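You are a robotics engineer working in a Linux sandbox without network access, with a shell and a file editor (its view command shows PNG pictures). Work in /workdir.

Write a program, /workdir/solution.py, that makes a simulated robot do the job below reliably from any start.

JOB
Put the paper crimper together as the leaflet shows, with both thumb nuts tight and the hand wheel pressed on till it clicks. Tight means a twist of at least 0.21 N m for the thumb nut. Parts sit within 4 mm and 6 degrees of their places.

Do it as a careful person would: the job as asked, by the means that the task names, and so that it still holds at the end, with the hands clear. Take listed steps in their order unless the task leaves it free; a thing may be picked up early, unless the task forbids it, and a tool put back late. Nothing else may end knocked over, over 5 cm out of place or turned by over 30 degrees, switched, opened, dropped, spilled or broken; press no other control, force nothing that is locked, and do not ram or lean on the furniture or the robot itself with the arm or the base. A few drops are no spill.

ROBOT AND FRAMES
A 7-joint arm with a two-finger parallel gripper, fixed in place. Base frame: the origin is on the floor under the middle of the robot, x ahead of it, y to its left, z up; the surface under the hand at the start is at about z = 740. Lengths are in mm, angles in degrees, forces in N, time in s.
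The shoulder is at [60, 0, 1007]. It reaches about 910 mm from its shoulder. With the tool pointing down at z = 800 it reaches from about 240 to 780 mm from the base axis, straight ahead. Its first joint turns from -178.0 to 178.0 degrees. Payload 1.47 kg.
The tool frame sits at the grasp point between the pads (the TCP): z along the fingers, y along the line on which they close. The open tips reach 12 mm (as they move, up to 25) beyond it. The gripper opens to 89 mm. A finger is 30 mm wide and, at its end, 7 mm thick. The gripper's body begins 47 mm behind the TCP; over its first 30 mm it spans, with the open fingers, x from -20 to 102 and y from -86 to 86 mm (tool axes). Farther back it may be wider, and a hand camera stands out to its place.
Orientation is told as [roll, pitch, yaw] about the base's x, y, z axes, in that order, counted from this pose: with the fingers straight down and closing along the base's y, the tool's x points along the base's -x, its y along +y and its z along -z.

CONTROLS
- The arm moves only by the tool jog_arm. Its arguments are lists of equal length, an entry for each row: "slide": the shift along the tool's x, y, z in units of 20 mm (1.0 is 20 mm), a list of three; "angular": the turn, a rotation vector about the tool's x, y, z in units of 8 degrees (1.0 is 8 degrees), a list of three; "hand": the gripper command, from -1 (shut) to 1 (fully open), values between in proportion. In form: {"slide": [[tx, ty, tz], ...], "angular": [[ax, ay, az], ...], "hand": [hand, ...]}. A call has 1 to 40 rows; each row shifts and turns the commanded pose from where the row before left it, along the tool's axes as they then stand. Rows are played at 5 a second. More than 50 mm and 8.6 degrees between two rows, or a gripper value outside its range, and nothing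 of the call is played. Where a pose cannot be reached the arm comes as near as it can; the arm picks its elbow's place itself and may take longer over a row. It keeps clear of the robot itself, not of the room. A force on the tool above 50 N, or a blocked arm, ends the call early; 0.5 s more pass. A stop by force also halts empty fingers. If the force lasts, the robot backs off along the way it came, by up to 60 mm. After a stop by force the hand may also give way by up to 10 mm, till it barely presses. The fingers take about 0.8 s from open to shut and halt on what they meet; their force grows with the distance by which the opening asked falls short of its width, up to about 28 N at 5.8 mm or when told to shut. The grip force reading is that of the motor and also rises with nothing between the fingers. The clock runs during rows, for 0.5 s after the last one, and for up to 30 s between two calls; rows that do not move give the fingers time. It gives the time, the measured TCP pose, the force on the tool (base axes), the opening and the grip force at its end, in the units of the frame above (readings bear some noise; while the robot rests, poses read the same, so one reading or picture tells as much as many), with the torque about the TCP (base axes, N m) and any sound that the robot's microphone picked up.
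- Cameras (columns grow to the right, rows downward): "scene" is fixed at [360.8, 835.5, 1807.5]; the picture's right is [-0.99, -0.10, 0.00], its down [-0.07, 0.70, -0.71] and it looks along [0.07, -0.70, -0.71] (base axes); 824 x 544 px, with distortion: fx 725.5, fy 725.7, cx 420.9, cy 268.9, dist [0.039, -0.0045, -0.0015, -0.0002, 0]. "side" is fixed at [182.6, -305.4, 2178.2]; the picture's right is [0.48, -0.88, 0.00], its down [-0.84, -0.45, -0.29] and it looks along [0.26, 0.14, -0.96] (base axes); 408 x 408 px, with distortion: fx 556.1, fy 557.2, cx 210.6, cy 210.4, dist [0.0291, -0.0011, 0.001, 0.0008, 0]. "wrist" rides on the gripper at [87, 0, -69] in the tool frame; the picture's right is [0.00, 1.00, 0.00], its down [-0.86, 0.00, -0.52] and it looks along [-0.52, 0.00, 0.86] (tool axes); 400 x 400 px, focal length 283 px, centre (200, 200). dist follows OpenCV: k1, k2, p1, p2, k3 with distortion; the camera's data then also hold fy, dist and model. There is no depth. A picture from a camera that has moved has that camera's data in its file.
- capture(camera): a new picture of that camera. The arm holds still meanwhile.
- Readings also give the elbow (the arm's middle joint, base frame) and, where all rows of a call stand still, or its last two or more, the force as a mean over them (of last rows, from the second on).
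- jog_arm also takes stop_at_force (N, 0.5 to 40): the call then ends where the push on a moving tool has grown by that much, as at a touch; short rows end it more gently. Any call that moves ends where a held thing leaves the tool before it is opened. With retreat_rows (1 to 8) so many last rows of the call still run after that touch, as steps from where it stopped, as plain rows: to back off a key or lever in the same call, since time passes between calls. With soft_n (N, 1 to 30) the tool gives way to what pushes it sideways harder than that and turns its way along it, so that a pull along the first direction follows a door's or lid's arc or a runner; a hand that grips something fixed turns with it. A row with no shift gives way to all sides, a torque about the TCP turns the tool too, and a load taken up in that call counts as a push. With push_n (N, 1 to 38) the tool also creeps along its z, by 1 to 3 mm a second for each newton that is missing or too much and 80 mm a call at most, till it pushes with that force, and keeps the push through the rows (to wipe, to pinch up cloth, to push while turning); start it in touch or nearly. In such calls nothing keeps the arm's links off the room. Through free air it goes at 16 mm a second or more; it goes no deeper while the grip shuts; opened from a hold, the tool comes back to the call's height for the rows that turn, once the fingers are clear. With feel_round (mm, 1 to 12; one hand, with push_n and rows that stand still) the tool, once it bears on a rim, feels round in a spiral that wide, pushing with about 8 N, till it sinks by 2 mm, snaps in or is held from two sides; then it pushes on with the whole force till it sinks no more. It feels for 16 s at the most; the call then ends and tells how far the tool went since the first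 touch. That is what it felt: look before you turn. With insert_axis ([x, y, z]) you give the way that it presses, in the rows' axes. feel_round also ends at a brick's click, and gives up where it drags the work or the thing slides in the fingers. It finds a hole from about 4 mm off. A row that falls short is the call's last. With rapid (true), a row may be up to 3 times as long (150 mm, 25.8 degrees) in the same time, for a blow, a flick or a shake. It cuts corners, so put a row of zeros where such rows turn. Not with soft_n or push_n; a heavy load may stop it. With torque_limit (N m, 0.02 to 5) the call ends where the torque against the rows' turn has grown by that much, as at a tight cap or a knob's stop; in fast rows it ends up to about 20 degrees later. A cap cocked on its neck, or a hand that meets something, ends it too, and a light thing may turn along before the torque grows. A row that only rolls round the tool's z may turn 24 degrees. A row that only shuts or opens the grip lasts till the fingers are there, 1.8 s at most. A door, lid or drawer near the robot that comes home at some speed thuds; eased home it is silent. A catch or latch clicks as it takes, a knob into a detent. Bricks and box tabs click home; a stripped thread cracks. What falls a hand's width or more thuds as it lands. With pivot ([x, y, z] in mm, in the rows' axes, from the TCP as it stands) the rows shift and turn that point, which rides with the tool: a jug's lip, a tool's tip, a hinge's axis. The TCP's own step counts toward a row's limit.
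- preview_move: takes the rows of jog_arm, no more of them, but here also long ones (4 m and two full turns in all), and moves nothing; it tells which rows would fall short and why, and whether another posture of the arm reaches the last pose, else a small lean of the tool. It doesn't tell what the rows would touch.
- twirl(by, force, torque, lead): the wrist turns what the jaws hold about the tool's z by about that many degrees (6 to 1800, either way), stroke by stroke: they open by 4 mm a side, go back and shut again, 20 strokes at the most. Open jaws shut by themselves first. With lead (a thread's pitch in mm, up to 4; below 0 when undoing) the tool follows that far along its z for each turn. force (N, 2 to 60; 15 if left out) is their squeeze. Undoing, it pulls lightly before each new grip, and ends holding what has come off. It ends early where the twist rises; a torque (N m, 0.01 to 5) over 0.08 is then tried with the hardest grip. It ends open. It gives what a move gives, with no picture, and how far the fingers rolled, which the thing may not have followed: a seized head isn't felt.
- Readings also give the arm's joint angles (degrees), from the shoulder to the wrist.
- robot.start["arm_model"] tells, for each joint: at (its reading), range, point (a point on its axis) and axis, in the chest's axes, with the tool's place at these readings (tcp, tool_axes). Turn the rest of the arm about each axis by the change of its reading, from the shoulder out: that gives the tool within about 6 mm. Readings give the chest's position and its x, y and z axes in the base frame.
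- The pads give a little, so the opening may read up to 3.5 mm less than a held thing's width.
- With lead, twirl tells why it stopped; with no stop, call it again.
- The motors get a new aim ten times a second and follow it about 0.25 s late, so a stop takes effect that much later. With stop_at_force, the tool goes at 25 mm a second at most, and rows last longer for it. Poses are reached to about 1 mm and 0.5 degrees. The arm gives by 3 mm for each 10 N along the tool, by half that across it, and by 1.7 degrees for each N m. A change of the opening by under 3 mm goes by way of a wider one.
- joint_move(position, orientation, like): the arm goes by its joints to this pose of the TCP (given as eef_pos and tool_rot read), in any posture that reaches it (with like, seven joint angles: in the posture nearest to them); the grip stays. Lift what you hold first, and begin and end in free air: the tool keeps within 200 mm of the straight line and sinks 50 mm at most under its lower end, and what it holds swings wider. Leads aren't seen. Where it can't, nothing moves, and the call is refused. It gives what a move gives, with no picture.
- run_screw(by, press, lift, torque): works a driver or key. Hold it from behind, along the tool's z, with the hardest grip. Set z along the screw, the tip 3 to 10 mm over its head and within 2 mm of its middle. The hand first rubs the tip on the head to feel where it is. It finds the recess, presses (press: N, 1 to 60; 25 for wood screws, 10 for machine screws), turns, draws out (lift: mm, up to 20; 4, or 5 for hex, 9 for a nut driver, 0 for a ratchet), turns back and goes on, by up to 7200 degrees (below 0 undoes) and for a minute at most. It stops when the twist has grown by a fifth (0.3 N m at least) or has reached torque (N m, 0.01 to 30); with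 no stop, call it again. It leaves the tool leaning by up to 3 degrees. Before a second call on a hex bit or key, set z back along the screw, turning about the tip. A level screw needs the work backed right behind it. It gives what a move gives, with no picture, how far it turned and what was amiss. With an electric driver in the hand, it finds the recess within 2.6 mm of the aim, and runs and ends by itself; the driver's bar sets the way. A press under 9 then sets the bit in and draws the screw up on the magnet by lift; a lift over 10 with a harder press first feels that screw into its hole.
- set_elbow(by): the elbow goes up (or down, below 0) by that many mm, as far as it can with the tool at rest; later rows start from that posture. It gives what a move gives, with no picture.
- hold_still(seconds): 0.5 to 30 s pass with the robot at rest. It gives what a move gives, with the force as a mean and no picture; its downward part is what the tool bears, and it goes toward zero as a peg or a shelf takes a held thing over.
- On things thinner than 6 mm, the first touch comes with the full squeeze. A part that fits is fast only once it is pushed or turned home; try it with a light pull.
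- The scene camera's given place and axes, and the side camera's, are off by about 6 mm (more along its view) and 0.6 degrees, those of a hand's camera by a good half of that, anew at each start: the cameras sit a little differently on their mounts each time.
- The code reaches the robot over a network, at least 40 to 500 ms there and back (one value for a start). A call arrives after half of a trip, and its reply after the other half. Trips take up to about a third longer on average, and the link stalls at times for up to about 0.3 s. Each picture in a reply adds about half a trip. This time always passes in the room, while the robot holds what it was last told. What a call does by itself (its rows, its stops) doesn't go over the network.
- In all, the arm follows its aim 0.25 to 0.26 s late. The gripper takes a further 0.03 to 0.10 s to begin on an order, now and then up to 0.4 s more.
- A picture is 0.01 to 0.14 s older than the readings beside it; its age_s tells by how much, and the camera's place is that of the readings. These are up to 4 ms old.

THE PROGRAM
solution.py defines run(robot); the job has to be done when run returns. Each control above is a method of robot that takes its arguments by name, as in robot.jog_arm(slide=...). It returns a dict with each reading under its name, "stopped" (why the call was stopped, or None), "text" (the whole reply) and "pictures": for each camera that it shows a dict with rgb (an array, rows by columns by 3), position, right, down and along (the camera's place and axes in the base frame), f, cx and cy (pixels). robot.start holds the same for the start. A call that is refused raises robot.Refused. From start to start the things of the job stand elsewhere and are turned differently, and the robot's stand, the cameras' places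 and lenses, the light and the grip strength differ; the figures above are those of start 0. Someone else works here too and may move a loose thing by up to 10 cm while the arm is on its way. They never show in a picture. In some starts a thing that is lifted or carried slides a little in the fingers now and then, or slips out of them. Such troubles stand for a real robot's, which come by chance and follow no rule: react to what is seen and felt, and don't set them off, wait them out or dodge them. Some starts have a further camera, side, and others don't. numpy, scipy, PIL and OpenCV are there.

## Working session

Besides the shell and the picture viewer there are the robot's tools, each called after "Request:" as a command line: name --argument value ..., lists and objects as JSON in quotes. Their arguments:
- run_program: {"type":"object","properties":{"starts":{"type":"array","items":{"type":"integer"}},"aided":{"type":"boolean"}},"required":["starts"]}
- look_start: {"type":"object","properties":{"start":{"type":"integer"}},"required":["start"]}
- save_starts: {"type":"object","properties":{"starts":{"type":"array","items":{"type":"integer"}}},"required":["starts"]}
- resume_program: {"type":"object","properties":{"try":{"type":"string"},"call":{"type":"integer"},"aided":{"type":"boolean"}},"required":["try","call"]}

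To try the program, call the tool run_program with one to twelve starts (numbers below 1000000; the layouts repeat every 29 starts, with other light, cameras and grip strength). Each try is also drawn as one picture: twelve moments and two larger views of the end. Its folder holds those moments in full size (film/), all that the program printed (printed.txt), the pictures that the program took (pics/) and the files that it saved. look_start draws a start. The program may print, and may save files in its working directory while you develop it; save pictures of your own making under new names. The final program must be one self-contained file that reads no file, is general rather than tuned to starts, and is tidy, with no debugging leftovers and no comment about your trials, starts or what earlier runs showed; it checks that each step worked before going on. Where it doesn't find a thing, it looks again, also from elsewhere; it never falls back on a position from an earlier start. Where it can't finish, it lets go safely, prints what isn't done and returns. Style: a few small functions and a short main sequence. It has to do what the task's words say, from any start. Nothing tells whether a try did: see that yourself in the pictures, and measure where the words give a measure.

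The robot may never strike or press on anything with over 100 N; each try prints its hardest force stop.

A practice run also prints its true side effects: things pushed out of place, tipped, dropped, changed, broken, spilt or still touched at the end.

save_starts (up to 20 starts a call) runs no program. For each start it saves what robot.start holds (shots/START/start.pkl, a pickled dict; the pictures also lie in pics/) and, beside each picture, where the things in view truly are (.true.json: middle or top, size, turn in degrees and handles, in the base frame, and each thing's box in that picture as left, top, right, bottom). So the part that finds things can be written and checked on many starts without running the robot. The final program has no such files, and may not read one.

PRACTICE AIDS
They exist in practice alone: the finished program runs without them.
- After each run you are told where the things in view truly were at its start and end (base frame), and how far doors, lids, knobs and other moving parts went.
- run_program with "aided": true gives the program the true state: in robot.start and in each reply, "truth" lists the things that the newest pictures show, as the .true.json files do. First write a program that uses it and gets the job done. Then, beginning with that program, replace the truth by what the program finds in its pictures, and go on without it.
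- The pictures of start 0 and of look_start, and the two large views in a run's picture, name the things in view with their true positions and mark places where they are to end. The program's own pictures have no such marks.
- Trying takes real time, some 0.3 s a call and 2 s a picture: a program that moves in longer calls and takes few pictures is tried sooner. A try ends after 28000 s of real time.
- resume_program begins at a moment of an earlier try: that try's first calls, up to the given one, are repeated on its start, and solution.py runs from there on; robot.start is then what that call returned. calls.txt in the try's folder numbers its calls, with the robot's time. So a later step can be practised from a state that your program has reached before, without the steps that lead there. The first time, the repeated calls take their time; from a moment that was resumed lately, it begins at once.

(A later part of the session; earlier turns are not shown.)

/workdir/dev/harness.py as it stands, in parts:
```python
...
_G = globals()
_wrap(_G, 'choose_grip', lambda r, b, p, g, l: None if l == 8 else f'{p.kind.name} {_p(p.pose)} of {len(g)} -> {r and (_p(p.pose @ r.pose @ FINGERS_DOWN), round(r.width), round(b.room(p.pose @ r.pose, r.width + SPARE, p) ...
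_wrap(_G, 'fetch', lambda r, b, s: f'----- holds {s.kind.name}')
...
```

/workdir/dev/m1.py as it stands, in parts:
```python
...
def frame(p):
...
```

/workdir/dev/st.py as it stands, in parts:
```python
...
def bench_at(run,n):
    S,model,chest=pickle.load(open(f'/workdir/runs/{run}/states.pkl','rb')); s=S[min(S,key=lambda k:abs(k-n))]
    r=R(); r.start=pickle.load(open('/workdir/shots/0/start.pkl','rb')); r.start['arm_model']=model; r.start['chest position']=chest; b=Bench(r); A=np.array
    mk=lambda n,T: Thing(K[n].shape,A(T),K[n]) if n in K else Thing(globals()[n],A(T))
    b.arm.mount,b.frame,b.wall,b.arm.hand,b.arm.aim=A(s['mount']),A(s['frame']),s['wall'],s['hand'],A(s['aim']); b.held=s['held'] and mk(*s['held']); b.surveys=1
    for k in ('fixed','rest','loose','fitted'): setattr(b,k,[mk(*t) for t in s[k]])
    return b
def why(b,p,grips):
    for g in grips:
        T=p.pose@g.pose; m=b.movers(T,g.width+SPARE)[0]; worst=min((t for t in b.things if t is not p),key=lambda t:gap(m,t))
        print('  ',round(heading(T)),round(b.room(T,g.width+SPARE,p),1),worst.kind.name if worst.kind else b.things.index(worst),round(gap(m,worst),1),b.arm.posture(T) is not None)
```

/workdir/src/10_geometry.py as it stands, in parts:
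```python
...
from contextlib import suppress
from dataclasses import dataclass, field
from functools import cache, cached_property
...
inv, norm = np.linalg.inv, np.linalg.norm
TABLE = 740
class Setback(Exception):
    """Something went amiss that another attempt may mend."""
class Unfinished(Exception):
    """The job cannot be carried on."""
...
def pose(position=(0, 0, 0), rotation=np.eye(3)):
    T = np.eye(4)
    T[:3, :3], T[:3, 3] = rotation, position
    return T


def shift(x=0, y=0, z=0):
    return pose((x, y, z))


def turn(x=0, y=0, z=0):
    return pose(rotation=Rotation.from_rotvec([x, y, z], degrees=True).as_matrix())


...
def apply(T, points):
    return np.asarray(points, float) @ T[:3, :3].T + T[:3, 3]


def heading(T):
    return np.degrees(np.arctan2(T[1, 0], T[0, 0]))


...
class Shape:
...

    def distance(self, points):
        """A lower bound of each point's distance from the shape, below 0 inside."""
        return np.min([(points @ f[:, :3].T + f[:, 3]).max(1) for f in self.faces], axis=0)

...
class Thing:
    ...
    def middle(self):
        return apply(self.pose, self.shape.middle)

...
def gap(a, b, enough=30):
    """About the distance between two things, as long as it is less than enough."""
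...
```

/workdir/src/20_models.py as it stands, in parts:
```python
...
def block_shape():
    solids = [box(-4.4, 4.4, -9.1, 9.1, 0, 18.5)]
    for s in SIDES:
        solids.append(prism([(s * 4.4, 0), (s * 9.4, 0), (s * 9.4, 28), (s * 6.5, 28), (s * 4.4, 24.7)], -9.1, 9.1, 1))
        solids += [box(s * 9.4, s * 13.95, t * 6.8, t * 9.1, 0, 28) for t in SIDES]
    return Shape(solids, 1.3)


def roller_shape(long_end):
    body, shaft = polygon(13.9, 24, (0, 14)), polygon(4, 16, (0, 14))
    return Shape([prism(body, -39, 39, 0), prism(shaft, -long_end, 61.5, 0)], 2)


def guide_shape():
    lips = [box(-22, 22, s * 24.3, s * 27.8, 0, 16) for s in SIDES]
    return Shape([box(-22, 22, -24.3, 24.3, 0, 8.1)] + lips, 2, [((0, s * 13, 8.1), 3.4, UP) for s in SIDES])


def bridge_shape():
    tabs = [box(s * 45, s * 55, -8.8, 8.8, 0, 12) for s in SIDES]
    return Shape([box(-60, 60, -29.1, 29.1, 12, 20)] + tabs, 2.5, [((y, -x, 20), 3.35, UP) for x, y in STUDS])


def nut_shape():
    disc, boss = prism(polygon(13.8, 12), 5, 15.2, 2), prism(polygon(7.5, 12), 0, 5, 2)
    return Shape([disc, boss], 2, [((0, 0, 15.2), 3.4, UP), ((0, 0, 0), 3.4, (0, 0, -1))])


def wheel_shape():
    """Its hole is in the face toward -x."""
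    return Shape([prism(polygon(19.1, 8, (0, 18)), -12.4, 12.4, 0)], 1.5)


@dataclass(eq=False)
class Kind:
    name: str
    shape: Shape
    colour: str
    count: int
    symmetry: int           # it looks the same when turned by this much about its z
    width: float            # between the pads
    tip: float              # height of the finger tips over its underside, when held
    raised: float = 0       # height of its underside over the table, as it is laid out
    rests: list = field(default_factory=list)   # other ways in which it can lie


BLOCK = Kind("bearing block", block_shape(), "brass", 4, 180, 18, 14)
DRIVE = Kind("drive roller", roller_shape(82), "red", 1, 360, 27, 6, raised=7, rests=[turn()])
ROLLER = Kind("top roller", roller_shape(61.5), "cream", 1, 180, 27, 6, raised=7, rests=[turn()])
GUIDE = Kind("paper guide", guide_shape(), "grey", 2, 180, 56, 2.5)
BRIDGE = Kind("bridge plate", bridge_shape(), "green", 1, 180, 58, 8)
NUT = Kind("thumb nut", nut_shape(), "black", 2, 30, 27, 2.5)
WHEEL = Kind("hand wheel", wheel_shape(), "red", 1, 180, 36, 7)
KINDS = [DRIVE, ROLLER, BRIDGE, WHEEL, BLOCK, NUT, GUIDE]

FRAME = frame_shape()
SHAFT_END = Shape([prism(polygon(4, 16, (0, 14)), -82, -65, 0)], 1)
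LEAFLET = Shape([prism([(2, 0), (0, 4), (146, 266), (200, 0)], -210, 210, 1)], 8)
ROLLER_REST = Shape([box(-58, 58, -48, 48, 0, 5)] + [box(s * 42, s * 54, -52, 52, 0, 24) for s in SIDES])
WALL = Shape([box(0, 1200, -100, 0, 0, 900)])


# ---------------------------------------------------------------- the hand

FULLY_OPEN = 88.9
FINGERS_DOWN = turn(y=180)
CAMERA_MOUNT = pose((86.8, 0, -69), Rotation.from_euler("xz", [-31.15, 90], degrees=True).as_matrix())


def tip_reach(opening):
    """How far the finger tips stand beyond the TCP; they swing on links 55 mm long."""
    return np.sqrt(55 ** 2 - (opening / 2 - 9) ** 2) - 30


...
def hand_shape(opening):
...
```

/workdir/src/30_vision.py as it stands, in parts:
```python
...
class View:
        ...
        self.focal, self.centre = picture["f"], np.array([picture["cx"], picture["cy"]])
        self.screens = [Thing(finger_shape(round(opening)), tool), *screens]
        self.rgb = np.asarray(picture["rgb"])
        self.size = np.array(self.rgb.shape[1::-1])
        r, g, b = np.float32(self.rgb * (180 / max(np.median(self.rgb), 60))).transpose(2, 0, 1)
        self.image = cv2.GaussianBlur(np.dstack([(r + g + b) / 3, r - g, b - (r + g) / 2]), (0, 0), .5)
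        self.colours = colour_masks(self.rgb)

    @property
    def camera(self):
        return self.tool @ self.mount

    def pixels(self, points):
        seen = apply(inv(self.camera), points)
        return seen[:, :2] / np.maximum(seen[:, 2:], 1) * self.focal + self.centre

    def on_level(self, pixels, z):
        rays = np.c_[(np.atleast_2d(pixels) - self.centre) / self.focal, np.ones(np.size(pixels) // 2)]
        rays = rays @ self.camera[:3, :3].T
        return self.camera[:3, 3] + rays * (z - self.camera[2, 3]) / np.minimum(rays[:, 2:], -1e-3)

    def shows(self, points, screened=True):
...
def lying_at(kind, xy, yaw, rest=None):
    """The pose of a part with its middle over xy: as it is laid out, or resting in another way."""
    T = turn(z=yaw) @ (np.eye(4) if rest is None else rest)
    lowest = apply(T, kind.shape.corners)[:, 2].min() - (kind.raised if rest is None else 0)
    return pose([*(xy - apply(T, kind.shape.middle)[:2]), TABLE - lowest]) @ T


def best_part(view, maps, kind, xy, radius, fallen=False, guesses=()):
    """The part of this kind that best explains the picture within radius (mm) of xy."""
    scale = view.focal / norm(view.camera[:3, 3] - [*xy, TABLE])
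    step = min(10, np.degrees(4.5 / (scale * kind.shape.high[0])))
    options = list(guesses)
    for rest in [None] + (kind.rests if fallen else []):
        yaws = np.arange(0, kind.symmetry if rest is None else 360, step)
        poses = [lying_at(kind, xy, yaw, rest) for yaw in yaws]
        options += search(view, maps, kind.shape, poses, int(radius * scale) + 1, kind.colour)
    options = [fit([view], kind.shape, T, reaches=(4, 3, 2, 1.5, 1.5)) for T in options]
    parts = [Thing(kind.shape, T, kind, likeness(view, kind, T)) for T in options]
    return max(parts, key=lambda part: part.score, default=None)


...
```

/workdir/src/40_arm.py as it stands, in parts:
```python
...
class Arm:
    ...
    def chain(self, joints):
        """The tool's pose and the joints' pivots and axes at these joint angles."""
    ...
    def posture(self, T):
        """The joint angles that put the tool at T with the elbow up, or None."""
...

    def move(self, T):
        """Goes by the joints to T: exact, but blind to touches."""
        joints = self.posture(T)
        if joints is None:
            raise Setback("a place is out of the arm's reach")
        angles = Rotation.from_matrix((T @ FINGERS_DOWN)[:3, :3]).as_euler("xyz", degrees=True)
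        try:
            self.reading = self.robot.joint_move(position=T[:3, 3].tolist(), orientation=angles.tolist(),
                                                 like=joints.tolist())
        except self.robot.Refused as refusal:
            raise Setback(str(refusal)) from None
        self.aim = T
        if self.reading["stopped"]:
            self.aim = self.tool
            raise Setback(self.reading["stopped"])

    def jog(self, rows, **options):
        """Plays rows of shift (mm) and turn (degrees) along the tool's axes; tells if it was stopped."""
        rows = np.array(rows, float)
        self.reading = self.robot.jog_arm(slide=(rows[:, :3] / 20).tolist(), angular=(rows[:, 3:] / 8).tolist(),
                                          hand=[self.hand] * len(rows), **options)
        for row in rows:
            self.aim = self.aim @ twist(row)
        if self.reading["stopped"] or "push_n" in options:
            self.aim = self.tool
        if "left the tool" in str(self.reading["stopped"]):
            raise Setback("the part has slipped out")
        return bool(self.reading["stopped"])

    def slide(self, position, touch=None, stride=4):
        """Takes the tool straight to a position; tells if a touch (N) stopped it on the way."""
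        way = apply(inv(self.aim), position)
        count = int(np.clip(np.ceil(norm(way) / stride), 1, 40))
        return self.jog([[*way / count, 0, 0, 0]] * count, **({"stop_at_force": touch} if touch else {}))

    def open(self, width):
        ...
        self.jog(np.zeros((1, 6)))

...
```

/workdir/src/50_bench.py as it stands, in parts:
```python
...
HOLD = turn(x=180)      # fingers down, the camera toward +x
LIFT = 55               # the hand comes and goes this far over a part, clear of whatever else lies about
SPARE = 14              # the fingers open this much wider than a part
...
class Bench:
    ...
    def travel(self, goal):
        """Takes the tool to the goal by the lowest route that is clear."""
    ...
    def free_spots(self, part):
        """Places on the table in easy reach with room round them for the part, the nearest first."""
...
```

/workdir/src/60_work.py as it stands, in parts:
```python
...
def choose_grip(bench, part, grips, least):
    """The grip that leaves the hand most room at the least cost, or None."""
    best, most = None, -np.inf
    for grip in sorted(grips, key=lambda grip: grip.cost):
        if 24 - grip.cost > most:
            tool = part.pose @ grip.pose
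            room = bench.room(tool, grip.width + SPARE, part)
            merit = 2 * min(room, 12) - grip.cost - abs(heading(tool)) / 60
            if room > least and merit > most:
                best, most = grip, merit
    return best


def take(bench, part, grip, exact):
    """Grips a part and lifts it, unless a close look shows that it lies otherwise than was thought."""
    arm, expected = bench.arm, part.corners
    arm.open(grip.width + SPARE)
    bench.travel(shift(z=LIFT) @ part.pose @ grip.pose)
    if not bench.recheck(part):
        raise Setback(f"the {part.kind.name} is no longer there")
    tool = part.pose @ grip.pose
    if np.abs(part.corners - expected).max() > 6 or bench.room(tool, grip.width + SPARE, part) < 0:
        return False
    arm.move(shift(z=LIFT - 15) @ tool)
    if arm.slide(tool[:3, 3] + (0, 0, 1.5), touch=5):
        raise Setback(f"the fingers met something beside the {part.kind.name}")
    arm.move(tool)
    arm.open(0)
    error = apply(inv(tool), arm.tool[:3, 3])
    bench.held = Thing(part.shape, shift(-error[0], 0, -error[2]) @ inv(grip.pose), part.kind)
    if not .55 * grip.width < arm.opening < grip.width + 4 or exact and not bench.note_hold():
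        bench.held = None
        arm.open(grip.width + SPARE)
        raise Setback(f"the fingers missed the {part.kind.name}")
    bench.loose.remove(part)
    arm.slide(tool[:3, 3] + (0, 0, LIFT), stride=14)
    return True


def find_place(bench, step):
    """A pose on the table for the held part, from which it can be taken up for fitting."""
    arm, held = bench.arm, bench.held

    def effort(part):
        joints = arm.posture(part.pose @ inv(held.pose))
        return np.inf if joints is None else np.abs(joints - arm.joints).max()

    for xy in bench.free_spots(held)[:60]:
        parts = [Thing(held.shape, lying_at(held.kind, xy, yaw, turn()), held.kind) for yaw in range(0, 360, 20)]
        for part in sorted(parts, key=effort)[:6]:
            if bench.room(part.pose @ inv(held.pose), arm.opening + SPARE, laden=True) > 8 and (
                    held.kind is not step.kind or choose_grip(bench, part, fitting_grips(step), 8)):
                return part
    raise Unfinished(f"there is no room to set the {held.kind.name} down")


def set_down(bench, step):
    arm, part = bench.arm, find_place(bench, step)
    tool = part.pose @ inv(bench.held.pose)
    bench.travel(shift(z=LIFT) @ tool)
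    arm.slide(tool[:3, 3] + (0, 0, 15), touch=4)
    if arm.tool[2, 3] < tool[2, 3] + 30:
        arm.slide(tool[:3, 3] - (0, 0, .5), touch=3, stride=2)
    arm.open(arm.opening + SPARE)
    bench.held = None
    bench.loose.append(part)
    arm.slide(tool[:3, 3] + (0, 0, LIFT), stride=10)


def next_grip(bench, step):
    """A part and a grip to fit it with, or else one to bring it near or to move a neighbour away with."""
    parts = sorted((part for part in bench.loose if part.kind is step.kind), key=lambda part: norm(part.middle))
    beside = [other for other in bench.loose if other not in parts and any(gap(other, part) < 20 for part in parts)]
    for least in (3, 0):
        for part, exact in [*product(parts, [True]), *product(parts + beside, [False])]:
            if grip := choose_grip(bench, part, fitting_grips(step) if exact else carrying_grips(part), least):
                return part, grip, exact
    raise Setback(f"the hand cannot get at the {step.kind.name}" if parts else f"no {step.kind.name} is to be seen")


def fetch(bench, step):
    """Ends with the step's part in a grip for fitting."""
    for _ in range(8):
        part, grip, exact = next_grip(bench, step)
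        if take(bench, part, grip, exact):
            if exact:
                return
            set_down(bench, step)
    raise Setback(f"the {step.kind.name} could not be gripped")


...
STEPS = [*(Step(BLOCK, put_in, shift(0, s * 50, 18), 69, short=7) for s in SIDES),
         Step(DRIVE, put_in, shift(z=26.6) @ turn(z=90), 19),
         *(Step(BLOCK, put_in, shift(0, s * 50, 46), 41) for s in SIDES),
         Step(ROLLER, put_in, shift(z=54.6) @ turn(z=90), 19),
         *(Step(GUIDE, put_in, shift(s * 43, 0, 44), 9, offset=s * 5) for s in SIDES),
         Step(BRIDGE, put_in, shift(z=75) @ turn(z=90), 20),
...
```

View /workdir/runs/015_start139/film.png

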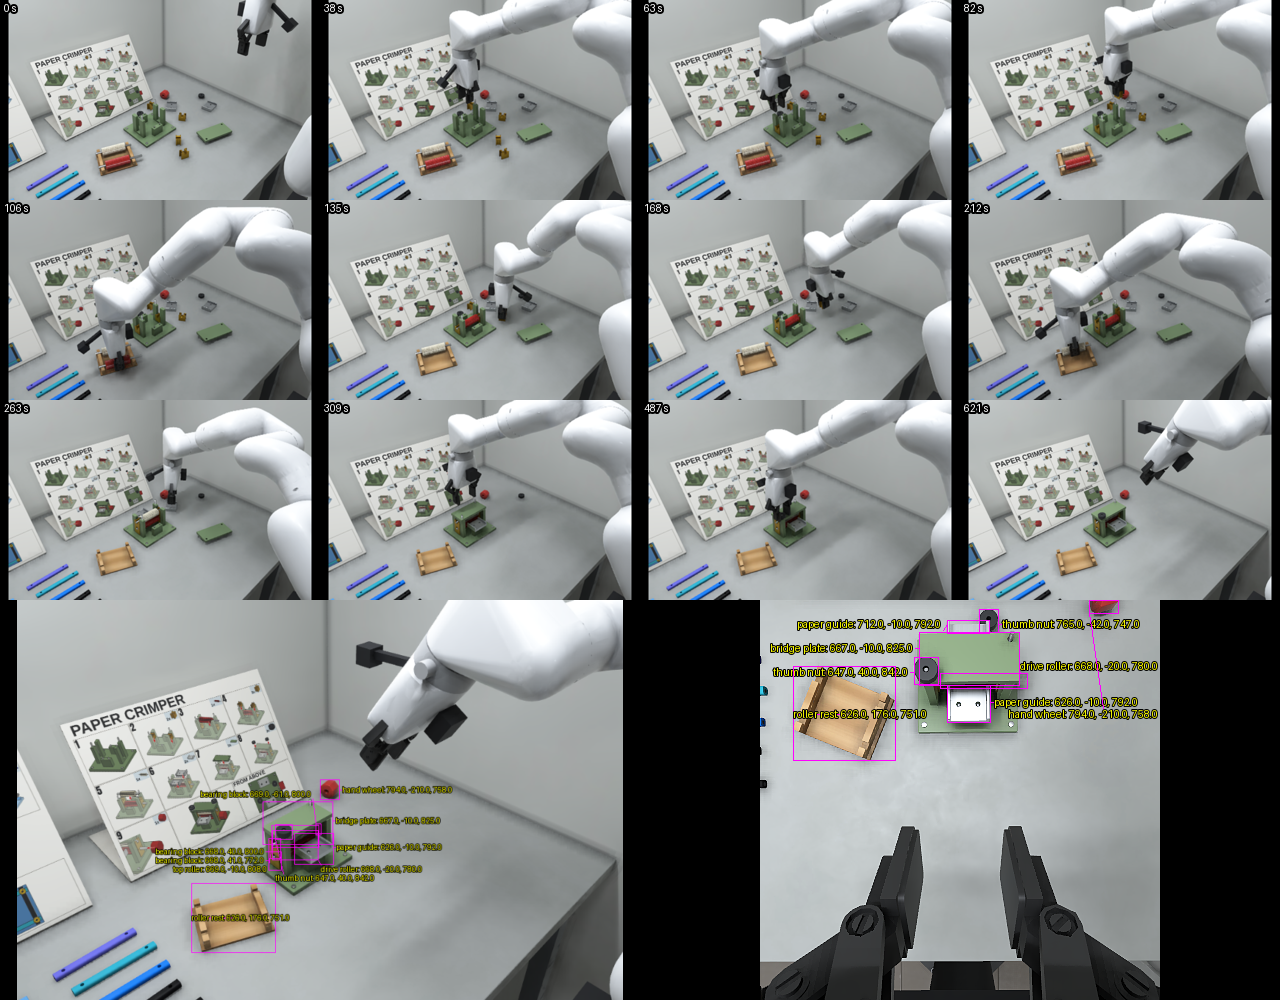

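```bash
cd /workdir; grep -B8 -A22 "SETBACK" runs/015_start129/log.txt | cut -c1-200; echo; grep -B7 -A12 "SETBACK" runs/015_start136/log.txt | cut -c1-200;  echo; grep -B12 -A16 "SETBACK" runs/015_start127/log.txt | cut -c1-200; grep -B8 -A4 "feel" runs/015_start127/log.txt | cut -c1-250
```

```text
#184 t259 joint err [0.  0.8 0.3] -> [660.9, -186.2, 804.4] [-0.1, 0.1, 156.6] F[-0.8, 0.0, 0.5] w70.3 
#185 t261 jog_a 10x[ 0.   0.  38.5] w70 {'stop_at_force': 5} -> [660.9, -187.3, 764.8] [-0.1, 0.1, 156.6] F[-0.5, -1.8, -0.3] w70.3 
#186 t262 joint err [ 0.3  0.7 -0.1] -> [661.2, -186.3, 764.0] [-0.1, 0.1, 156.6] F[0.4, 1.1, -0.2] w70.3 
#187 t264 jog_a 1x[0. 0. 0.] w0  -> [661.0, -187.1, 764.2] [-0.1, 0.1, 156.6] F[0.8, 0.0, 0.4] w55.8 
   @188 note_hold True paper guide [ 4.98  0.14 16.2 ] s0.68 TRUE [ 5.6 -0.4 15.7] tilt 0
#189 t266 jog_a 4x[ -0.  -0. -55.] w0  -> [661.2, -187.7, 818.9] [-0.1, 0.1, 156.6] F[0.3, 0.1, -1.7] w54.4 
   @189 fetch ----- holds paper guide
#190 t267 joint err [  6.   -1.7 -44.5] -> [667.2, -189.4, 847.7] [-0.3, 1.5, 156.6] F[0.7, 0.0, 6.6] w0.1 stopped: the held thing left the tool 
   @190 !!!!! SETBACK the held thing left the tool; the commanded pose is now the measured one
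#191 t268 jog_a 1x[0. 0. 0.] w0  -> [661.1, -187.7, 833.3] [-0.1, -0.1, 156.6] F[0.1, -0.4, -0.1] w0.1 
#192 t269 jog_a 6x[ -4.9   0.6 -52.5] w0  -> [656.0, -186.1, 885.1] [-0.1, -0.2, 156.6] F[0.1, -0.3, -0.2] w0.1 
#193 t271 jog_a 1x[0. 0. 0.] w89  -> [655.9, -186.7, 885.0] [-0.1, -0.1, 156.6] F[-0.7, 0.1, 0.1] w88.4 
#194 t273 joint err [-0.8 -0.  -0.2] -> [655.1, -205.3, 995.8] [-0.2, 31.0, 179.9] F[-0.2, -0.5, 0.1] w88.4 
   @195 note_parts nut[ 759 -125]0.81 nut[ 675 -348]0.84 plate[ 457 -108]0.76 guide[ 667 -191]0.80 wheel[ 712 -268]0.72 MISSING []
   @195 choose_grip paper guide [ 667.2 -190.7  740.     0.    -0.   156.4] of 2 -> (array([ 662.6, -188.7,  764.1,    0. ,   -0. ,  156.4]), 56, 16.2)
#196 t276 jog_a 1x[0. 0. 0.] w70  -> [655.4, -205.5, 996.1] [-0.2, 31.0, 179.8] F[-0.7, 0.1, 0.1] w69.7 
#197 t278 joint err [-0.   0.1  0.1] -> [662.6, -188.6, 819.2] [-0.1, 0.2, 156.5] F[0.2, 0.2, -2.0] w69.7 
   @198 recheck True paper guide [ 667.3 -189.8  740.     0.    -0.   156.6]
#199 t280 joint err [-0.1 -0.5 -0.3] -> [662.6, -188.3, 803.8] [-0.1, -0.1, 156.6] F[0.9, 0.1, 0.1] w69.7 
#200 t283 jog_a 10x[ 0.  -0.  38.5] w70 {'stop_at_force': 5} -> [663.0, -187.4, 764.7] [-0.1, -0.1, 156.6] F[-0.4, -0.2, -0.9] w69.7 
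#201 t284 joint err [0.4 0.3 0.6] -> [663.1, -187.5, 764.7] [-0.1, -0.1, 156.6] F[-0.3, -1.1, 0.1] w69.7 
#202 t286 jog_a 1x[0. 0. 0.] w0  -> [663.2, -187.6, 764.8] [-0.2, 0.0, 156.6] F[-0.6, 0.6, 1.1] w55.8 
   @203 note_hold True paper guide [ 4.4   0.16 16.8 ] s0.67 TRUE [ 5.2 -0.6 16.4] tilt 0
#204 t287 jog_a 4x[ -0.   0. -55.] w0  -> [662.8, -188.3, 819.4] [-0.1, 0.0, 156.6] F[-0.9, 0.2, -0.6] w55.8 
   @204 fetch ----- holds paper guide
#205 t288 joint err [ 0.4 -0.1  0.5] -> [663.2, -188.4, 893.3] [-0.1, 0.0, 156.6] F[0.1, -0.2, 0.2] w55.8 
#206 t290 joint err [-0.2 -0.1  0.7] -> [620.5, -9.9, 893.5] [0.0, 0.0, 179.8] F[-0.2, 0.2, -0.2] w55.8 
   @207 check_hold [ 4.4   0.16 16.8 ] TRUE [ 5.1  0.3 16.6] tilt 0
#208 t291 joint err [-0.5 -0.2 -0.8] -> [620.2, -10.0, 825.0] [0.2, -0.1, 179.8] F[-0.6, -0.2, -0.8] w55.8 
#209 t292 joint err [ 0.1 -0.2  0.2] -> [620.8, -10.0, 820.0] [0.2, 0.0, 179.8] F[-0.8, -0.1, -0.3] w55.8 
   @210 check_hold [ 4.4   0.16 16.8 ] TRUE [ 5.3 -0.2 16.6] tilt 0

   @284 is_fitted ===== True thumb nut [ 0.25  0.18 -0.52 -0.09 -0.17 -0.31] s0.90
   @284 choose_grip hand wheel [ 735.9 -300.5  739.6   -0.     0.    69. ] of 1 -> None
   @284 choose_grip hand wheel [ 735.9 -300.5  739.6   -0.     0.    69. ] of 320 -> (array([ 735.4, -300.3,  770.2,    0. ,   10. ,  159. ]), 25, 19.8)
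#285 t766 jog_a 1x[0. 0. 0.] w39  -> [617.6, -129.7, 889.7] [-0.1, 0.1, 89.9] F[-0.5, -0.7, 0.2] w39.2 
#286 t767 joint err [0. 0. 0.] -> [617.6, -129.7, 889.7] [-0.1, 0.1, 89.9] F[-0.6, 0.1, 0.6] w39.2 
#287 t770 joint err [-0.1 -0.3 -0.2] -> [735.3, -300.6, 825.0] [0.0, 10.0, 158.9] F[0.0, 0.4, 0.6] w39.2 
   @288 recheck False hand wheel [ 735.9 -300.5  739.6   -0.     0.    69. ]
   @288 !!!!! SETBACK the hand wheel is no longer there
#289 t773 jog_a 8x[ 13.    0.3 -73.7] w39  -> [734.7, -299.9, 899.2] [0.0, 9.9, 158.9] F[-0.3, 0.5, -0.9] w39.2 
#290 t775 jog_a 1x[0. 0. 0.] w89  -> [734.8, -299.5, 900.7] [0.0, 9.9, 158.9] F[0.0, -0.9, 0.3] w88.7 
#291 t777 joint err [-0.6 -0.   0.2] -> [700.8, -316.5, 996.2] [0.0, 31.2, -180.0] F[0.0, 0.5, -0.2] w88.7 
   @292 note_parts wheel[ 780 -331]0.87 MISSING []
   @292 choose_grip hand wheel [ 779.6 -331.4  739.6   -0.     0.    83.6] of 1 -> None
   @292 choose_grip hand wheel [ 779.6 -331.4  739.6   -0.     0.    83.6] of 320 -> (array([ 777.6, -331.2,  771.5,    0. ,   25. ,  173.6]), 25, 19.0)
#293 t780 jog_a 1x[0. 0. 0.] w39  -> [701.5, -316.0, 996.2] [0.0, 31.1, 180.0] F[-0.7, 0.0, -0.1] w38.2 
#294 t782 joint err [0.1 0.5 0.3] -> [777.7, -330.7, 826.8] [0.0, 25.0, 173.9] F[-0.1, 0.6, -0.1] w38.2 
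   @295 recheck True hand wheel [ 779.9 -331.6  739.6    0.     0.    83.1]
#296 t784 joint err [ 0.5 -0.2  0.7] -> [778.4, -331.5, 812.2] [0.0, 25.1, 173.4] F[-0.2, -0.3, -0.3] w38.2 
#297 t787 jog_a 10x[-16.3  -0.   34.9] w39 {'stop_at_force': 5} -> [778.9, -331.1, 772.7] [0.0, 25.1, 173.4] F[0.1, 1.2, 1.3] w38.2 
#298 t788 joint err [-0.2 -0.4 -0.2] -> [777.7, -331.7, 771.3] [0.0, 25.1, 173.4] F[0.2, 0.1, 0.3] w38.2 
#299 t790 jog_a 1x[0. 0. 0.] w0  -> [777.8, -331.6, 771.4] [0.0, 25.1, 172.9] F[0.3, 0.6, -0.2] w26.1 
#300 t791 jog_a 4x[ 23.2   0.  -49.8] w0  -> [778.0, -330.8, 826.5] [0.0, 25.0, 172.9] F[-0.6, 0.2, -0.5] w26.1 
#301 t794 joint err [0.3 0.3 0.7] -> [678.2, -258.1, 827.1] [0.2, 25.0, -169.8] F[-0.2, 0.3, 0.9] w25.9 
#302 t795 jog_a 11x[-16.9   0.   36.3] w0 {'stop_at_force': 4} -> [678.0, -258.3, 825.4] [0.1, 24.9, -169.9] F[0.0, -0.2, -0.9] w0.0 stopped in row 2: the held thing left the tool 
   @302 !!!!! SETBACK the part has slipped out
#303 t796 jog_a 1x[0. 0. 0.] w0  -> [678.2, -258.2, 825.7] [0.2, 25.0, -169.9] F[0.2, 0.5, -0.3] w0.0 
#304 t798 jog_a 8x[ 31.6   0.1 -67.6] w0  -> [679.7, -257.4, 900.0] [0.2, 25.0, -169.9] F[0.7, 0.2, 0.3] w0.0 
#305 t800 jog_a 1x[0. 0. 0.] w89  -> [679.7, -257.3, 899.7] [0.1, 25.0, -169.9] F[-0.6, 0.3, 0.3] w88.8 
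#306 t802 joint err [-0.  -0.1 -0.2] -> [616.7, -231.4, 995.8] [0.0, 31.2, -179.8] F[0.5, -0.5, 0.3] w88.8 
   @307 note_parts wheel[ 559 -277]0.72 MISSING []
   @307 choose_grip hand wheel [ 558.8 -277.4  739.6    0.    -0.    98.1] of 1 -> (array([ 557.9, -271.5,  770.9,   -0. ,    0. ,  -81.9]), 36, 30.0)
#308 t804 jog_a 1x[0. 0. 0.] w50  -> [616.7, -231.2, 996.3] [0.0, 31.1, -179.8] F[0.3, 0.4, 0.2] w49.8 
#309 t807 joint err [-0.3 -0.1 -0.1] -> [557.6, -271.6, 825.8] [0.0, 0.1, -81.9] F[-0.3, 0.1, -0.5] w49.8 
   @310 recheck True hand wheel [ 559.2 -277.7  739.6   -0.    -0.   -80.8]
   @310 choose_grip hand wheel [ 559.2 -277.7  739.6   -0.    -0.   -80.8] of 1 -> (array([ 560.2, -283.7,  770.9,    0. ,    0. ,   99.2]), 36, 30)
#311 t809 jog_a 1x[0. 0. 0.] w50  -> [557.6, -271.5, 825.8] [0.0, 0.1, -82.0] F[0.6, -0.1, -0.8] w49.8 
#312 t813 joint err [0.4 0.1 0.4] -> [560.6, -283.6, 826.3] [-0.1, -0.1, 99.1] F[0.5, 0.3, 0.1] w49.8 

#206 t364 joint err [ 0.9  0.7 -0.4] -> [524.0, -159.0, 889.3] [-0.2, 0.1, 138.1] F[-1.2, 0.4, -0.2] w72.2 
#207 t366 joint err [-0.6  0.4 -0.1] -> [522.5, -159.3, 824.1] [-0.2, 0.1, 138.1] F[0.0, -0.6, 0.4] w72.2 
   @208 recheck True bridge plate [ 523.  -159.4  740.     0.    -0.   138.1]
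#209 t368 joint err [ 1.  -0.1  0.3] -> [524.0, -159.5, 809.5] [-0.2, 0.1, 138.1] F[-0.4, -0.2, -0.2] w72.2 
#210 t371 jog_a 10x[ 0.  -0.  38.5] w72 {'stop_at_force': 5} -> [522.6, -159.1, 770.0] [-0.2, 0.1, 138.1] F[0.0, 0.2, -0.4] w72.2 
#211 t372 joint err [-0.4  0.4 -0.2] -> [522.6, -159.0, 769.0] [-0.2, 0.1, 138.1] F[0.2, -0.3, 0.0] w72.2 
#212 t374 jog_a 1x[0. 0. 0.] w0  -> [522.9, -159.4, 769.3] [-0.2, 0.1, 138.1] F[-0.7, 0.0, 0.9] w58.0 
   @213 note_hold True bridge plate [-0.48  0.31 19.3 ] s0.94 TRUE [-0.  -0.5 19.2] tilt 0
#214 t376 jog_a 4x[ -0.   0. -55.] w0  -> [523.0, -159.4, 824.6] [-0.2, 0.1, 138.1] F[-0.1, 0.4, -1.5] w58.0 
   @214 fetch ----- holds bridge plate
#215 t378 joint err [ 0.1 -0.1 -0.1] -> [523.1, -159.5, 897.2] [-0.2, 0.1, 138.1] F[-0.4, 0.5, -1.6] w58.0 
#216 t381 joint err [0.4 0.5 0.3] -> [618.1, 140.8, 897.6] [0.1, -0.1, -89.9] F[0.0, -0.3, -1.9] w58.0 
   @217 !!!!! SETBACK the bridge plate has slid in the fingers
#218 t383 jog_a 1x[0. 0. 0.] w0  -> [617.8, 140.5, 897.4] [0.1, -0.1, -90.0] F[0.2, 0.0, -1.9] w58.0 
#219 t384 jog_a 1x[ 0.2  0.1 -2.7] w0  -> [617.9, 140.6, 900.1] [0.1, -0.1, -90.0] F[-0.2, 0.0, -2.1] w58.0 
#220 t386 joint err [-0.2 -0.1  0. ] -> [455.0, 67.2, 900.1] [0.1, 0.1, -139.9] F[-0.6, -0.4, -1.6] w58.0 
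#221 t387 joint err [-0.1 -0.2  0. ] -> [455.1, 67.1, 824.3] [0.1, -0.1, -139.8] F[-1.2, 0.3, -2.0] w58.0 
#222 t390 jog_a 11x[-0.  0. 40.] w0 {'stop_at_force': 4} -> [455.0, 67.5, 784.6] [0.1, 0.0, -139.8] F[-0.1, -0.5, -0.9] w58.0 
#223 t392 jog_a 8x[-0.   0.  15.5] w0 {'stop_at_force': 3} -> [455.5, 67.7, 775.4] [0.1, 0.1, -139.8] F[-1.1, -0.4, 2.5] w58.0 stopped in row 7: the force on the tool changed by as much as was asked 
#224 t394 jog_a 1x[0. 0. 0.] w72  -> [455.5, 67.7, 775.4] [0.1, 0.0, -139.8] F[0.1, -1.7, 0.1] w72.7 
#225 t396 jog_a 5x[ -0.4   0.1 -48.9] w72  -> [453.6, 66.1, 824.7] [0.1, 0.1, -139.8] F[0.2, -1.1, -0.4] w72.7 
   @225 set_down ----- SETDOWN bridge plate [ 455.    66.8  740.     0.     0.  -140. ]
   @225 choose_grip bridge plate [ 455.    66.8  740.     0.     0.  -140. ] of 6 -> (array([ 455. ,   66.8,  769.2,    0. ,   -0. , -140. ]), 58, 16.2)
#226 t397 jog_a 1x[0. 0. 0.] w72  -> [453.6, 66.2, 824.4] [0.1, 0.0, -139.8] F[-0.2, -0.4, 0.3] w72.7 
#227 t398 joint err [-0.2  0.1  0.2] -> [454.8, 66.9, 824.4] [0.1, 0.0, -139.8] F[-1.1, 1.2, -0.6] w72.7 
   @228 recheck True bridge plate [ 455.    67.2  740.     0.    -0.  -139.8]
#229 t400 joint err [ 0.3 -0.1 -0.2] -> [455.3, 67.1, 809.0] [0.1, 0.0, -139.8] F[-0.1, -0.3, 0.2] w72.7 
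#230 t403 jog_a 10x[ 0.  -0.  38.5] w72 {'stop_at_force': 5} -> [454.7, 67.3, 770.1] [0.1, 0.0, -139.8] F[0.5, 0.1, -0.3] w72.7 
#231 t404 joint err [ 0.   0.1 -0. ] -> [455.0, 67.3, 769.2] [0.1, 0.0, -139.8] F[-0.1, 0.1, 0.1] w72.7 
#27 t60 joint err [ 0.8 -0.1  0.3] -> [619.1, 190.0, 907.5] [-0.2, 0.0, -179.8] F[-0.4, 0.0, -0.7] w18.3 
   @28 check_hold [-0.36  0.33 25.2 ] TRUE [ 0.5  0.1 25.3] tilt 0
#29 t62 joint err [ 0.5 -0.1  1.3] -> [618.8, 190.0, 875.5] [-0.2, 0.0, -179.8] F[0.0, 0.5, -0.7] w18.3 
#30 t63 joint err [-0.  -0.4  0.1] -> [618.3, 189.7, 868.3] [-0.1, -0.1, -179.8] F[0.0, 0.5, -1.3] w18.3 
   @31 check_hold [-0.36  0.33 25.2 ] TRUE [ 1.  -0.3 25.2] tilt 0
#32 t65 joint err [ 0.4 -0.   0.3] -> [618.7, 190.1, 863.5] [-0.1, -0.1, -179.8] F[-0.3, -0.1, -0.4] w18.3 
#33 t66 jog_a 16x[-0.   0.  60.5] w0 {'stop_at_force': 6} -> [618.4, 190.5, 861.1] [-0.1, -0.1, -179.8] F[-0.1, 0.5, -0.2] w18.3 stopped in row 3: the force on the tool changed by as much as was asked 
#34 t67 jog_a 1x[-0. -0. -3.] w0  -> [618.1, 190.5, 864.4] [-0.1, -0.1, -179.8] F[0.1, 0.1, -0.5] w18.3 
#35 t89 jog_a 3x[0. 0. 0.] w0 {'push_n': 8, 'feel_round': 4} -> [618.0, 190.9, 796.9] [0.6, -0.5, -179.5] F[4.6, -1.3, 3.7] w18.3 the tool went since the first touch: [-0.2, 0.3, -0.4] 
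#36 t91 jog_a 1x[0. 0. 0.] w27  -> [617.9, 190.9, 796.8] [0.6, -0.7, -179.5] F[-0.7, -0.3, -0.2] w26.6 
#37 t94 jog_a 10x[ -0.9   1.  -93.1] w27  -> [615.3, 192.8, 885.7] [0.6, -0.8, -179.1] F[0.0, 0.2, 0.9] w26.6 
#38 t96 joint err [-0.3  0.1  0. ] -> [617.7, 209.9, 890.0] [-0.1, -0.2, -89.8] F[0.9, -0.2, -0.8] w26.6 
   @39 is_fitted ===== True bearing block [-0.11  0.35 -0.2  -0.54  0.16  0.81] s0.82
```

```bash
cd /workdir; cp -r src v/src_015; python - <<'EOF'
def sub(p,old,new,cnt=1):
    s=open(p).read(); assert old in s,(p,old); open(p,'w').write(s.replace(old,new) if cnt==0 else s.replace(old,new,cnt))
def between(p,a,b,new):
    s=open(p).read(); i=s.index(a); j=s.index(b,i); open(p,'w').write(s[:i]+new+s[j:])
M,V,A,B,W=('src/'+n for n in ('20_models.py','30_vision.py','40_arm.py','50_bench.py','60_work.py'))
sub('src/10_geometry.py','from dataclasses import dataclass, field','from dataclasses import dataclass')
sub('src/10_geometry.py','''    def distance(self, points):
        return self.shape.distance(apply(inv''','''    @property
    def upright(self):
        return self.pose[2, 2] > .9

    def distance(self, points):
        return self.shape.distance(apply(inv''')
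between(M,'@dataclass(eq=False)\nclass Kind','KINDS =','''RESTS = UPRIGHT, ON_SIDE, ON_END, UPSIDE_DOWN, *_ = (turn(), turn(x=90), turn(y=90), turn(x=180), turn(x=-90), turn(y=-90))


@dataclass(eq=False)
class Kind:
    name: str
    shape: Shape
    colour: str
    count: int
    symmetry: int           # it looks the same when turned by this much about its z
    width: float            # between the pads
    tip: float              # height of the finger tips over its underside, when held
    raised: float = 0       # height of its underside over the table, as it is laid out
    fallen: tuple = ON_SIDE, ON_END, UPSIDE_DOWN    # the other ways in which it can lie


BLOCK = Kind("bearing block", block_shape(), "brass", 4, 180, 18, 14)
DRIVE = Kind("drive roller", roller_shape(82), "red", 1, 360, 27, 6, raised=7, fallen=(UPRIGHT,))
ROLLER = Kind("top roller", roller_shape(61.5), "cream", 1, 180, 27, 6, raised=7, fallen=(UPRIGHT,))
GUIDE = Kind("paper guide", guide_shape(), "grey", 2, 180, 56, 2.5)
BRIDGE = Kind("bridge plate", bridge_shape(), "green", 1, 180, 58, 8)
NUT = Kind("thumb nut", nut_shape(), "black", 2, 30, 27, 2.5, fallen=(ON_SIDE, UPSIDE_DOWN))
WHEEL = Kind("hand wheel", wheel_shape(), "red", 1, 180, 36, 7, fallen=(ON_END,))
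''')
sub(M,'RESTS = UPRIGHT, ON_SIDE, ON_END, UPSIDE_DOWN, *_ = (turn(), turn(x=90), turn(y=90), turn(x=180), turn(x=-90), turn(y=-90))',
'''UPRIGHT, ON_SIDE, ON_END, UPSIDE_DOWN = turn(), turn(x=90), turn(y=90), turn(x=180)
RESTS = [UPRIGHT, ON_SIDE, inv(ON_SIDE), ON_END, inv(ON_END), UPSIDE_DOWN]''')
sub(V,"    for rest in [None] + (kind.rests if fallen else []):","    for rest in (None, *kind.fallen) if fallen else (None,):")
between(A,'    def move(self, T):','    def jog(','''    def move(self, T):
        """Goes by the joints to T, a long way in several legs: exact, but blind to touches."""
        goal = self.posture(T)
        if goal is None:
            raise Setback("a place is out of the arm's reach")
        for joints in np.linspace(self.joints, goal, int(np.abs(goal - self.joints).max() / 100) + 2)[1:-1]:
            self.go(self.chain(joints)[0], joints)
        self.go(T, goal)

    def go(self, T, joints):
        angles = Rotation.from_matrix((T @ FINGERS_DOWN)[:3, :3]).as_euler("xyz", degrees=True)
        try:
            self.reading = self.robot.joint_move(position=T[:3, 3].tolist(), orientation=angles.tolist(),
                                                 like=joints.tolist())
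        except self.robot.Refused as refusal:
            raise Setback(str(refusal)) from None
        self.aim = T
        if self.reading["stopped"]:
            self.aim = self.tool
            raise Setback(self.reading["stopped"])

''')
between(W,'@dataclass\nclass Grip','def take(','''@dataclass
class Grip:
    pose: np.ndarray    # of the tool, in the part's axes
    width: float
    cost: float = 0
    spare: float = SPARE

    @property
    def opening(self):
        return self.width + self.spare


def fitting_grips(step):
    """The grips from straight above with which a part can be fitted."""
    kind = step.kind
    yaws = range(0, 360, {NUT: 30, WHEEL: 360}.get(kind, 180))
    asides = (0, -16, 16) if kind.shape.high[0] > 50 else (0,)
    height = kind.tip + tip_reach(kind.width)
    return [Grip(turn(z=yaw) @ shift(step.offset + x, 0, height) @ HOLD, kind.width, abs(x) / 2 + SPARE - spare, spare)
            for yaw, x, spare in product(yaws, asides, (SPARE, SPARE / 2))]


def grips_across(part, skews, leans, backs):
    """Grips across any two upright faces of a part, however it lies."""
    level = part.pose if abs(part.pose[2, 0]) < abs(part.pose[2, 1]) + .01 else part.pose @ turn(z=90)
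    is_round = part.kind is NUT and abs(part.pose[2, 2]) > .9
    low = max(part.middle[2] - 10, TABLE + part.height + 3)
    for square, skew in product(range(0, 360, 30 if is_round else 90), skews[:2] if is_round else skews):
        base = pose([*part.middle[:2], low]) @ turn(z=heading(level) + square + skew)
        width = np.ptp(apply(inv(base), part.corners)[:, 1])
        for lean, back, spare in product(leans, backs, (SPARE, SPARE / 2)) if width < FULLY_OPEN - SPARE else ():
            tool = base @ shift(-back) @ turn(y=-lean) @ HOLD @ shift(min(lean / 2, 15), 0, -tip_reach(width))
            cost = lean / 5 + abs(skew) / 3 + abs(back) + 3 * (square % 180 == 90) + SPARE - spare
            yield Grip(inv(part.pose) @ tool, width, cost, spare)


def carrying_grips(part):
    """Leaning, askew or at one end, the hand reaches farther and into narrower places."""
    return list(grips_across(part, (0, -14, 14, -28, 28), (0, 10, 17, 25, 35, 44, 52, 59), (0, 7, -7)))


def landing(kind, tool, width):
    """The most upright way in which a part can be set down from a grip, and how far it then has to drop."""
    for rest in RESTS:
        hand = Thing(hand_shape(round(width)), lying_at(kind, (0, 0), 0, rest) @ tool)
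        if hand.height > -8 and abs(hand.pose[2, 1]) < .6:
            break
    return rest, max(2.5 - hand.height, 0)


def onward_grips(part, step):
    """The grips that fit an upright part, or that tip a fallen one by a quarter turn toward upright."""
    if part.upright:
        return fitting_grips(step)
    return [grip for grip in grips_across(part, (0,), (58,), (3,))
            if landing(part.kind, grip.pose, grip.width)[0][2, 2] > part.pose[2, 2] + .5]


def choose_grip(bench, part, grips, least):
    """The grip that leaves the hand most room at the least cost, or None."""
    best, most = None, -np.inf
    for grip in sorted(grips, key=lambda grip: grip.cost):
        if 24 - grip.cost > most:
            tool = part.pose @ grip.pose
            room = bench.room(tool, grip.opening, part)
            merit = 2 * min(room, 12) - grip.cost - abs(heading(tool)) / 60
            if room > least and merit > most:
                best, most = grip, merit
    return best


''')
sub(W,'grip.width + SPARE','grip.opening',0)
between(W,'def find_place(','def fetch(','''def find_place(bench, step):
    """A pose on the table for the held part from which the step can go on, and the tool's pose for it."""
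    arm, held = bench.arm, bench.held
    rest, drop = landing(held.kind, inv(held.pose), arm.opening)

    def tool_for(part):
        return shift(z=drop) @ part.pose @ inv(held.pose)

    def effort(part):
        joints = arm.posture(tool_for(part))
        return np.inf if joints is None else np.abs(joints - arm.joints).max()

    for xy in bench.free_spots(held):
        parts = [Thing(held.shape, lying_at(held.kind, xy, yaw, rest), held.kind) for yaw in range(0, 360, 20)]
        for part in sorted(parts, key=effort)[:6 if rest is UPRIGHT else None]:
            if bench.room(tool_for(part), arm.opening + SPARE, laden=True) > 8 and (
                    held.kind is not step.kind or choose_grip(bench, part, onward_grips(part, step), 8)):
                return part, tool_for(part)
    raise Unfinished(f"there is no room to set the {held.kind.name} down")


def set_down(bench, step):
    arm, (part, tool) = bench.arm, find_place(bench, step)
    bench.travel(shift(z=LIFT) @ tool)
    arm.slide(tool[:3, 3] + (0, 0, 15), touch=4)
    if arm.tool[2, 3] < tool[2, 3] + 30:
        arm.slide(tool[:3, 3] - (0, 0, .5), touch=3, stride=2)
    arm.open(arm.opening + SPARE)
    bench.held = None
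    bench.loose.append(part)
    arm.slide(tool[:3, 3] + (0, 0, LIFT), stride=10)


def next_grip(bench, step):
    """A part and a grip to go on with, or else one to bring it near or to move a neighbour away with."""
    parts = sorted((part for part in bench.loose if part.kind is step.kind), key=lambda part: norm(part.middle))
    beside = [other for other in bench.loose if other not in parts and any(gap(other, part) < 20 for part in parts)]
    for least in (3, 0):
        for part, onward in [*product(parts, [True]), *product(parts + beside, [False])]:
            if grip := choose_grip(bench, part, onward_grips(part, step) if onward else carrying_grips(part), least):
                return part, grip, onward and part.upright
    raise Setback(f"the hand cannot get at the {step.kind.name}" if parts else f"no {step.kind.name} is to be seen")


''')
sub(W,'    for _ in range(8):\n        part, grip, exact','    for _ in range(12):\n        part, grip, exact')
sub('dev/harness.py','g.width + SPARE' if 0 else 'r.width + SPARE','r.opening')
sub('dev/st.py','g.width+SPARE','g.opening',0)
EOF
python dev/build.py harness; cd dev; cat > t13.py <<'EOF'
from st import *
import time
b=bench_at('015_start139',248); t=time.time(); p,g,e=next_grip(b,STEPS[-2]); print(time.time()-t,g.cost,g.spare,e,b.room(p.pose@g.pose,g.opening,p),Rotation.from_matrix((p.pose@g.pose@FINGERS_DOWN)[:3,:3]).as_euler('xyz',degrees=True))
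# coverage round the finished frame
b.loose=[]
for x in range(70,165,15):
    row=''
    for y in range(-120,121,30):
        p=Thing(NUT.shape,lying_at(NUT,b.frame[:2,3]+(x+15,y),7),NUT)
        if min(gap(p,t) for t in b.things)<2: row+='    #'; continue
        G=sorted(fitting_grips(STEPS[-2])+carrying_grips(p),key=lambda g:g.cost); best=-99
        for g in G:
            best=max(best,b.room(p.pose@g.pose,g.opening,p))
            if best>3: break
        row+=f'{best:5.0f}'
    print(x+15,row,flush=True)
EOF
timeout 550 python t13.py
```

```text
33.00089478492737 7.0 14 False 3.0082624196525956 [  0.     0.   140.59]
85     6    3    #    #    #    #    #    3    9
100     9    5    4    3    0    4    4    6    6
115     5    6    7    8    2    4    4    6    8
130     5    6    3    3    3    4    3    4    8
145     #    #    #    #    #    #    #    5    4
160     #    #    #    #    #    #    #    #    #
175     #    #    #    #    #    #    #    #    #
```

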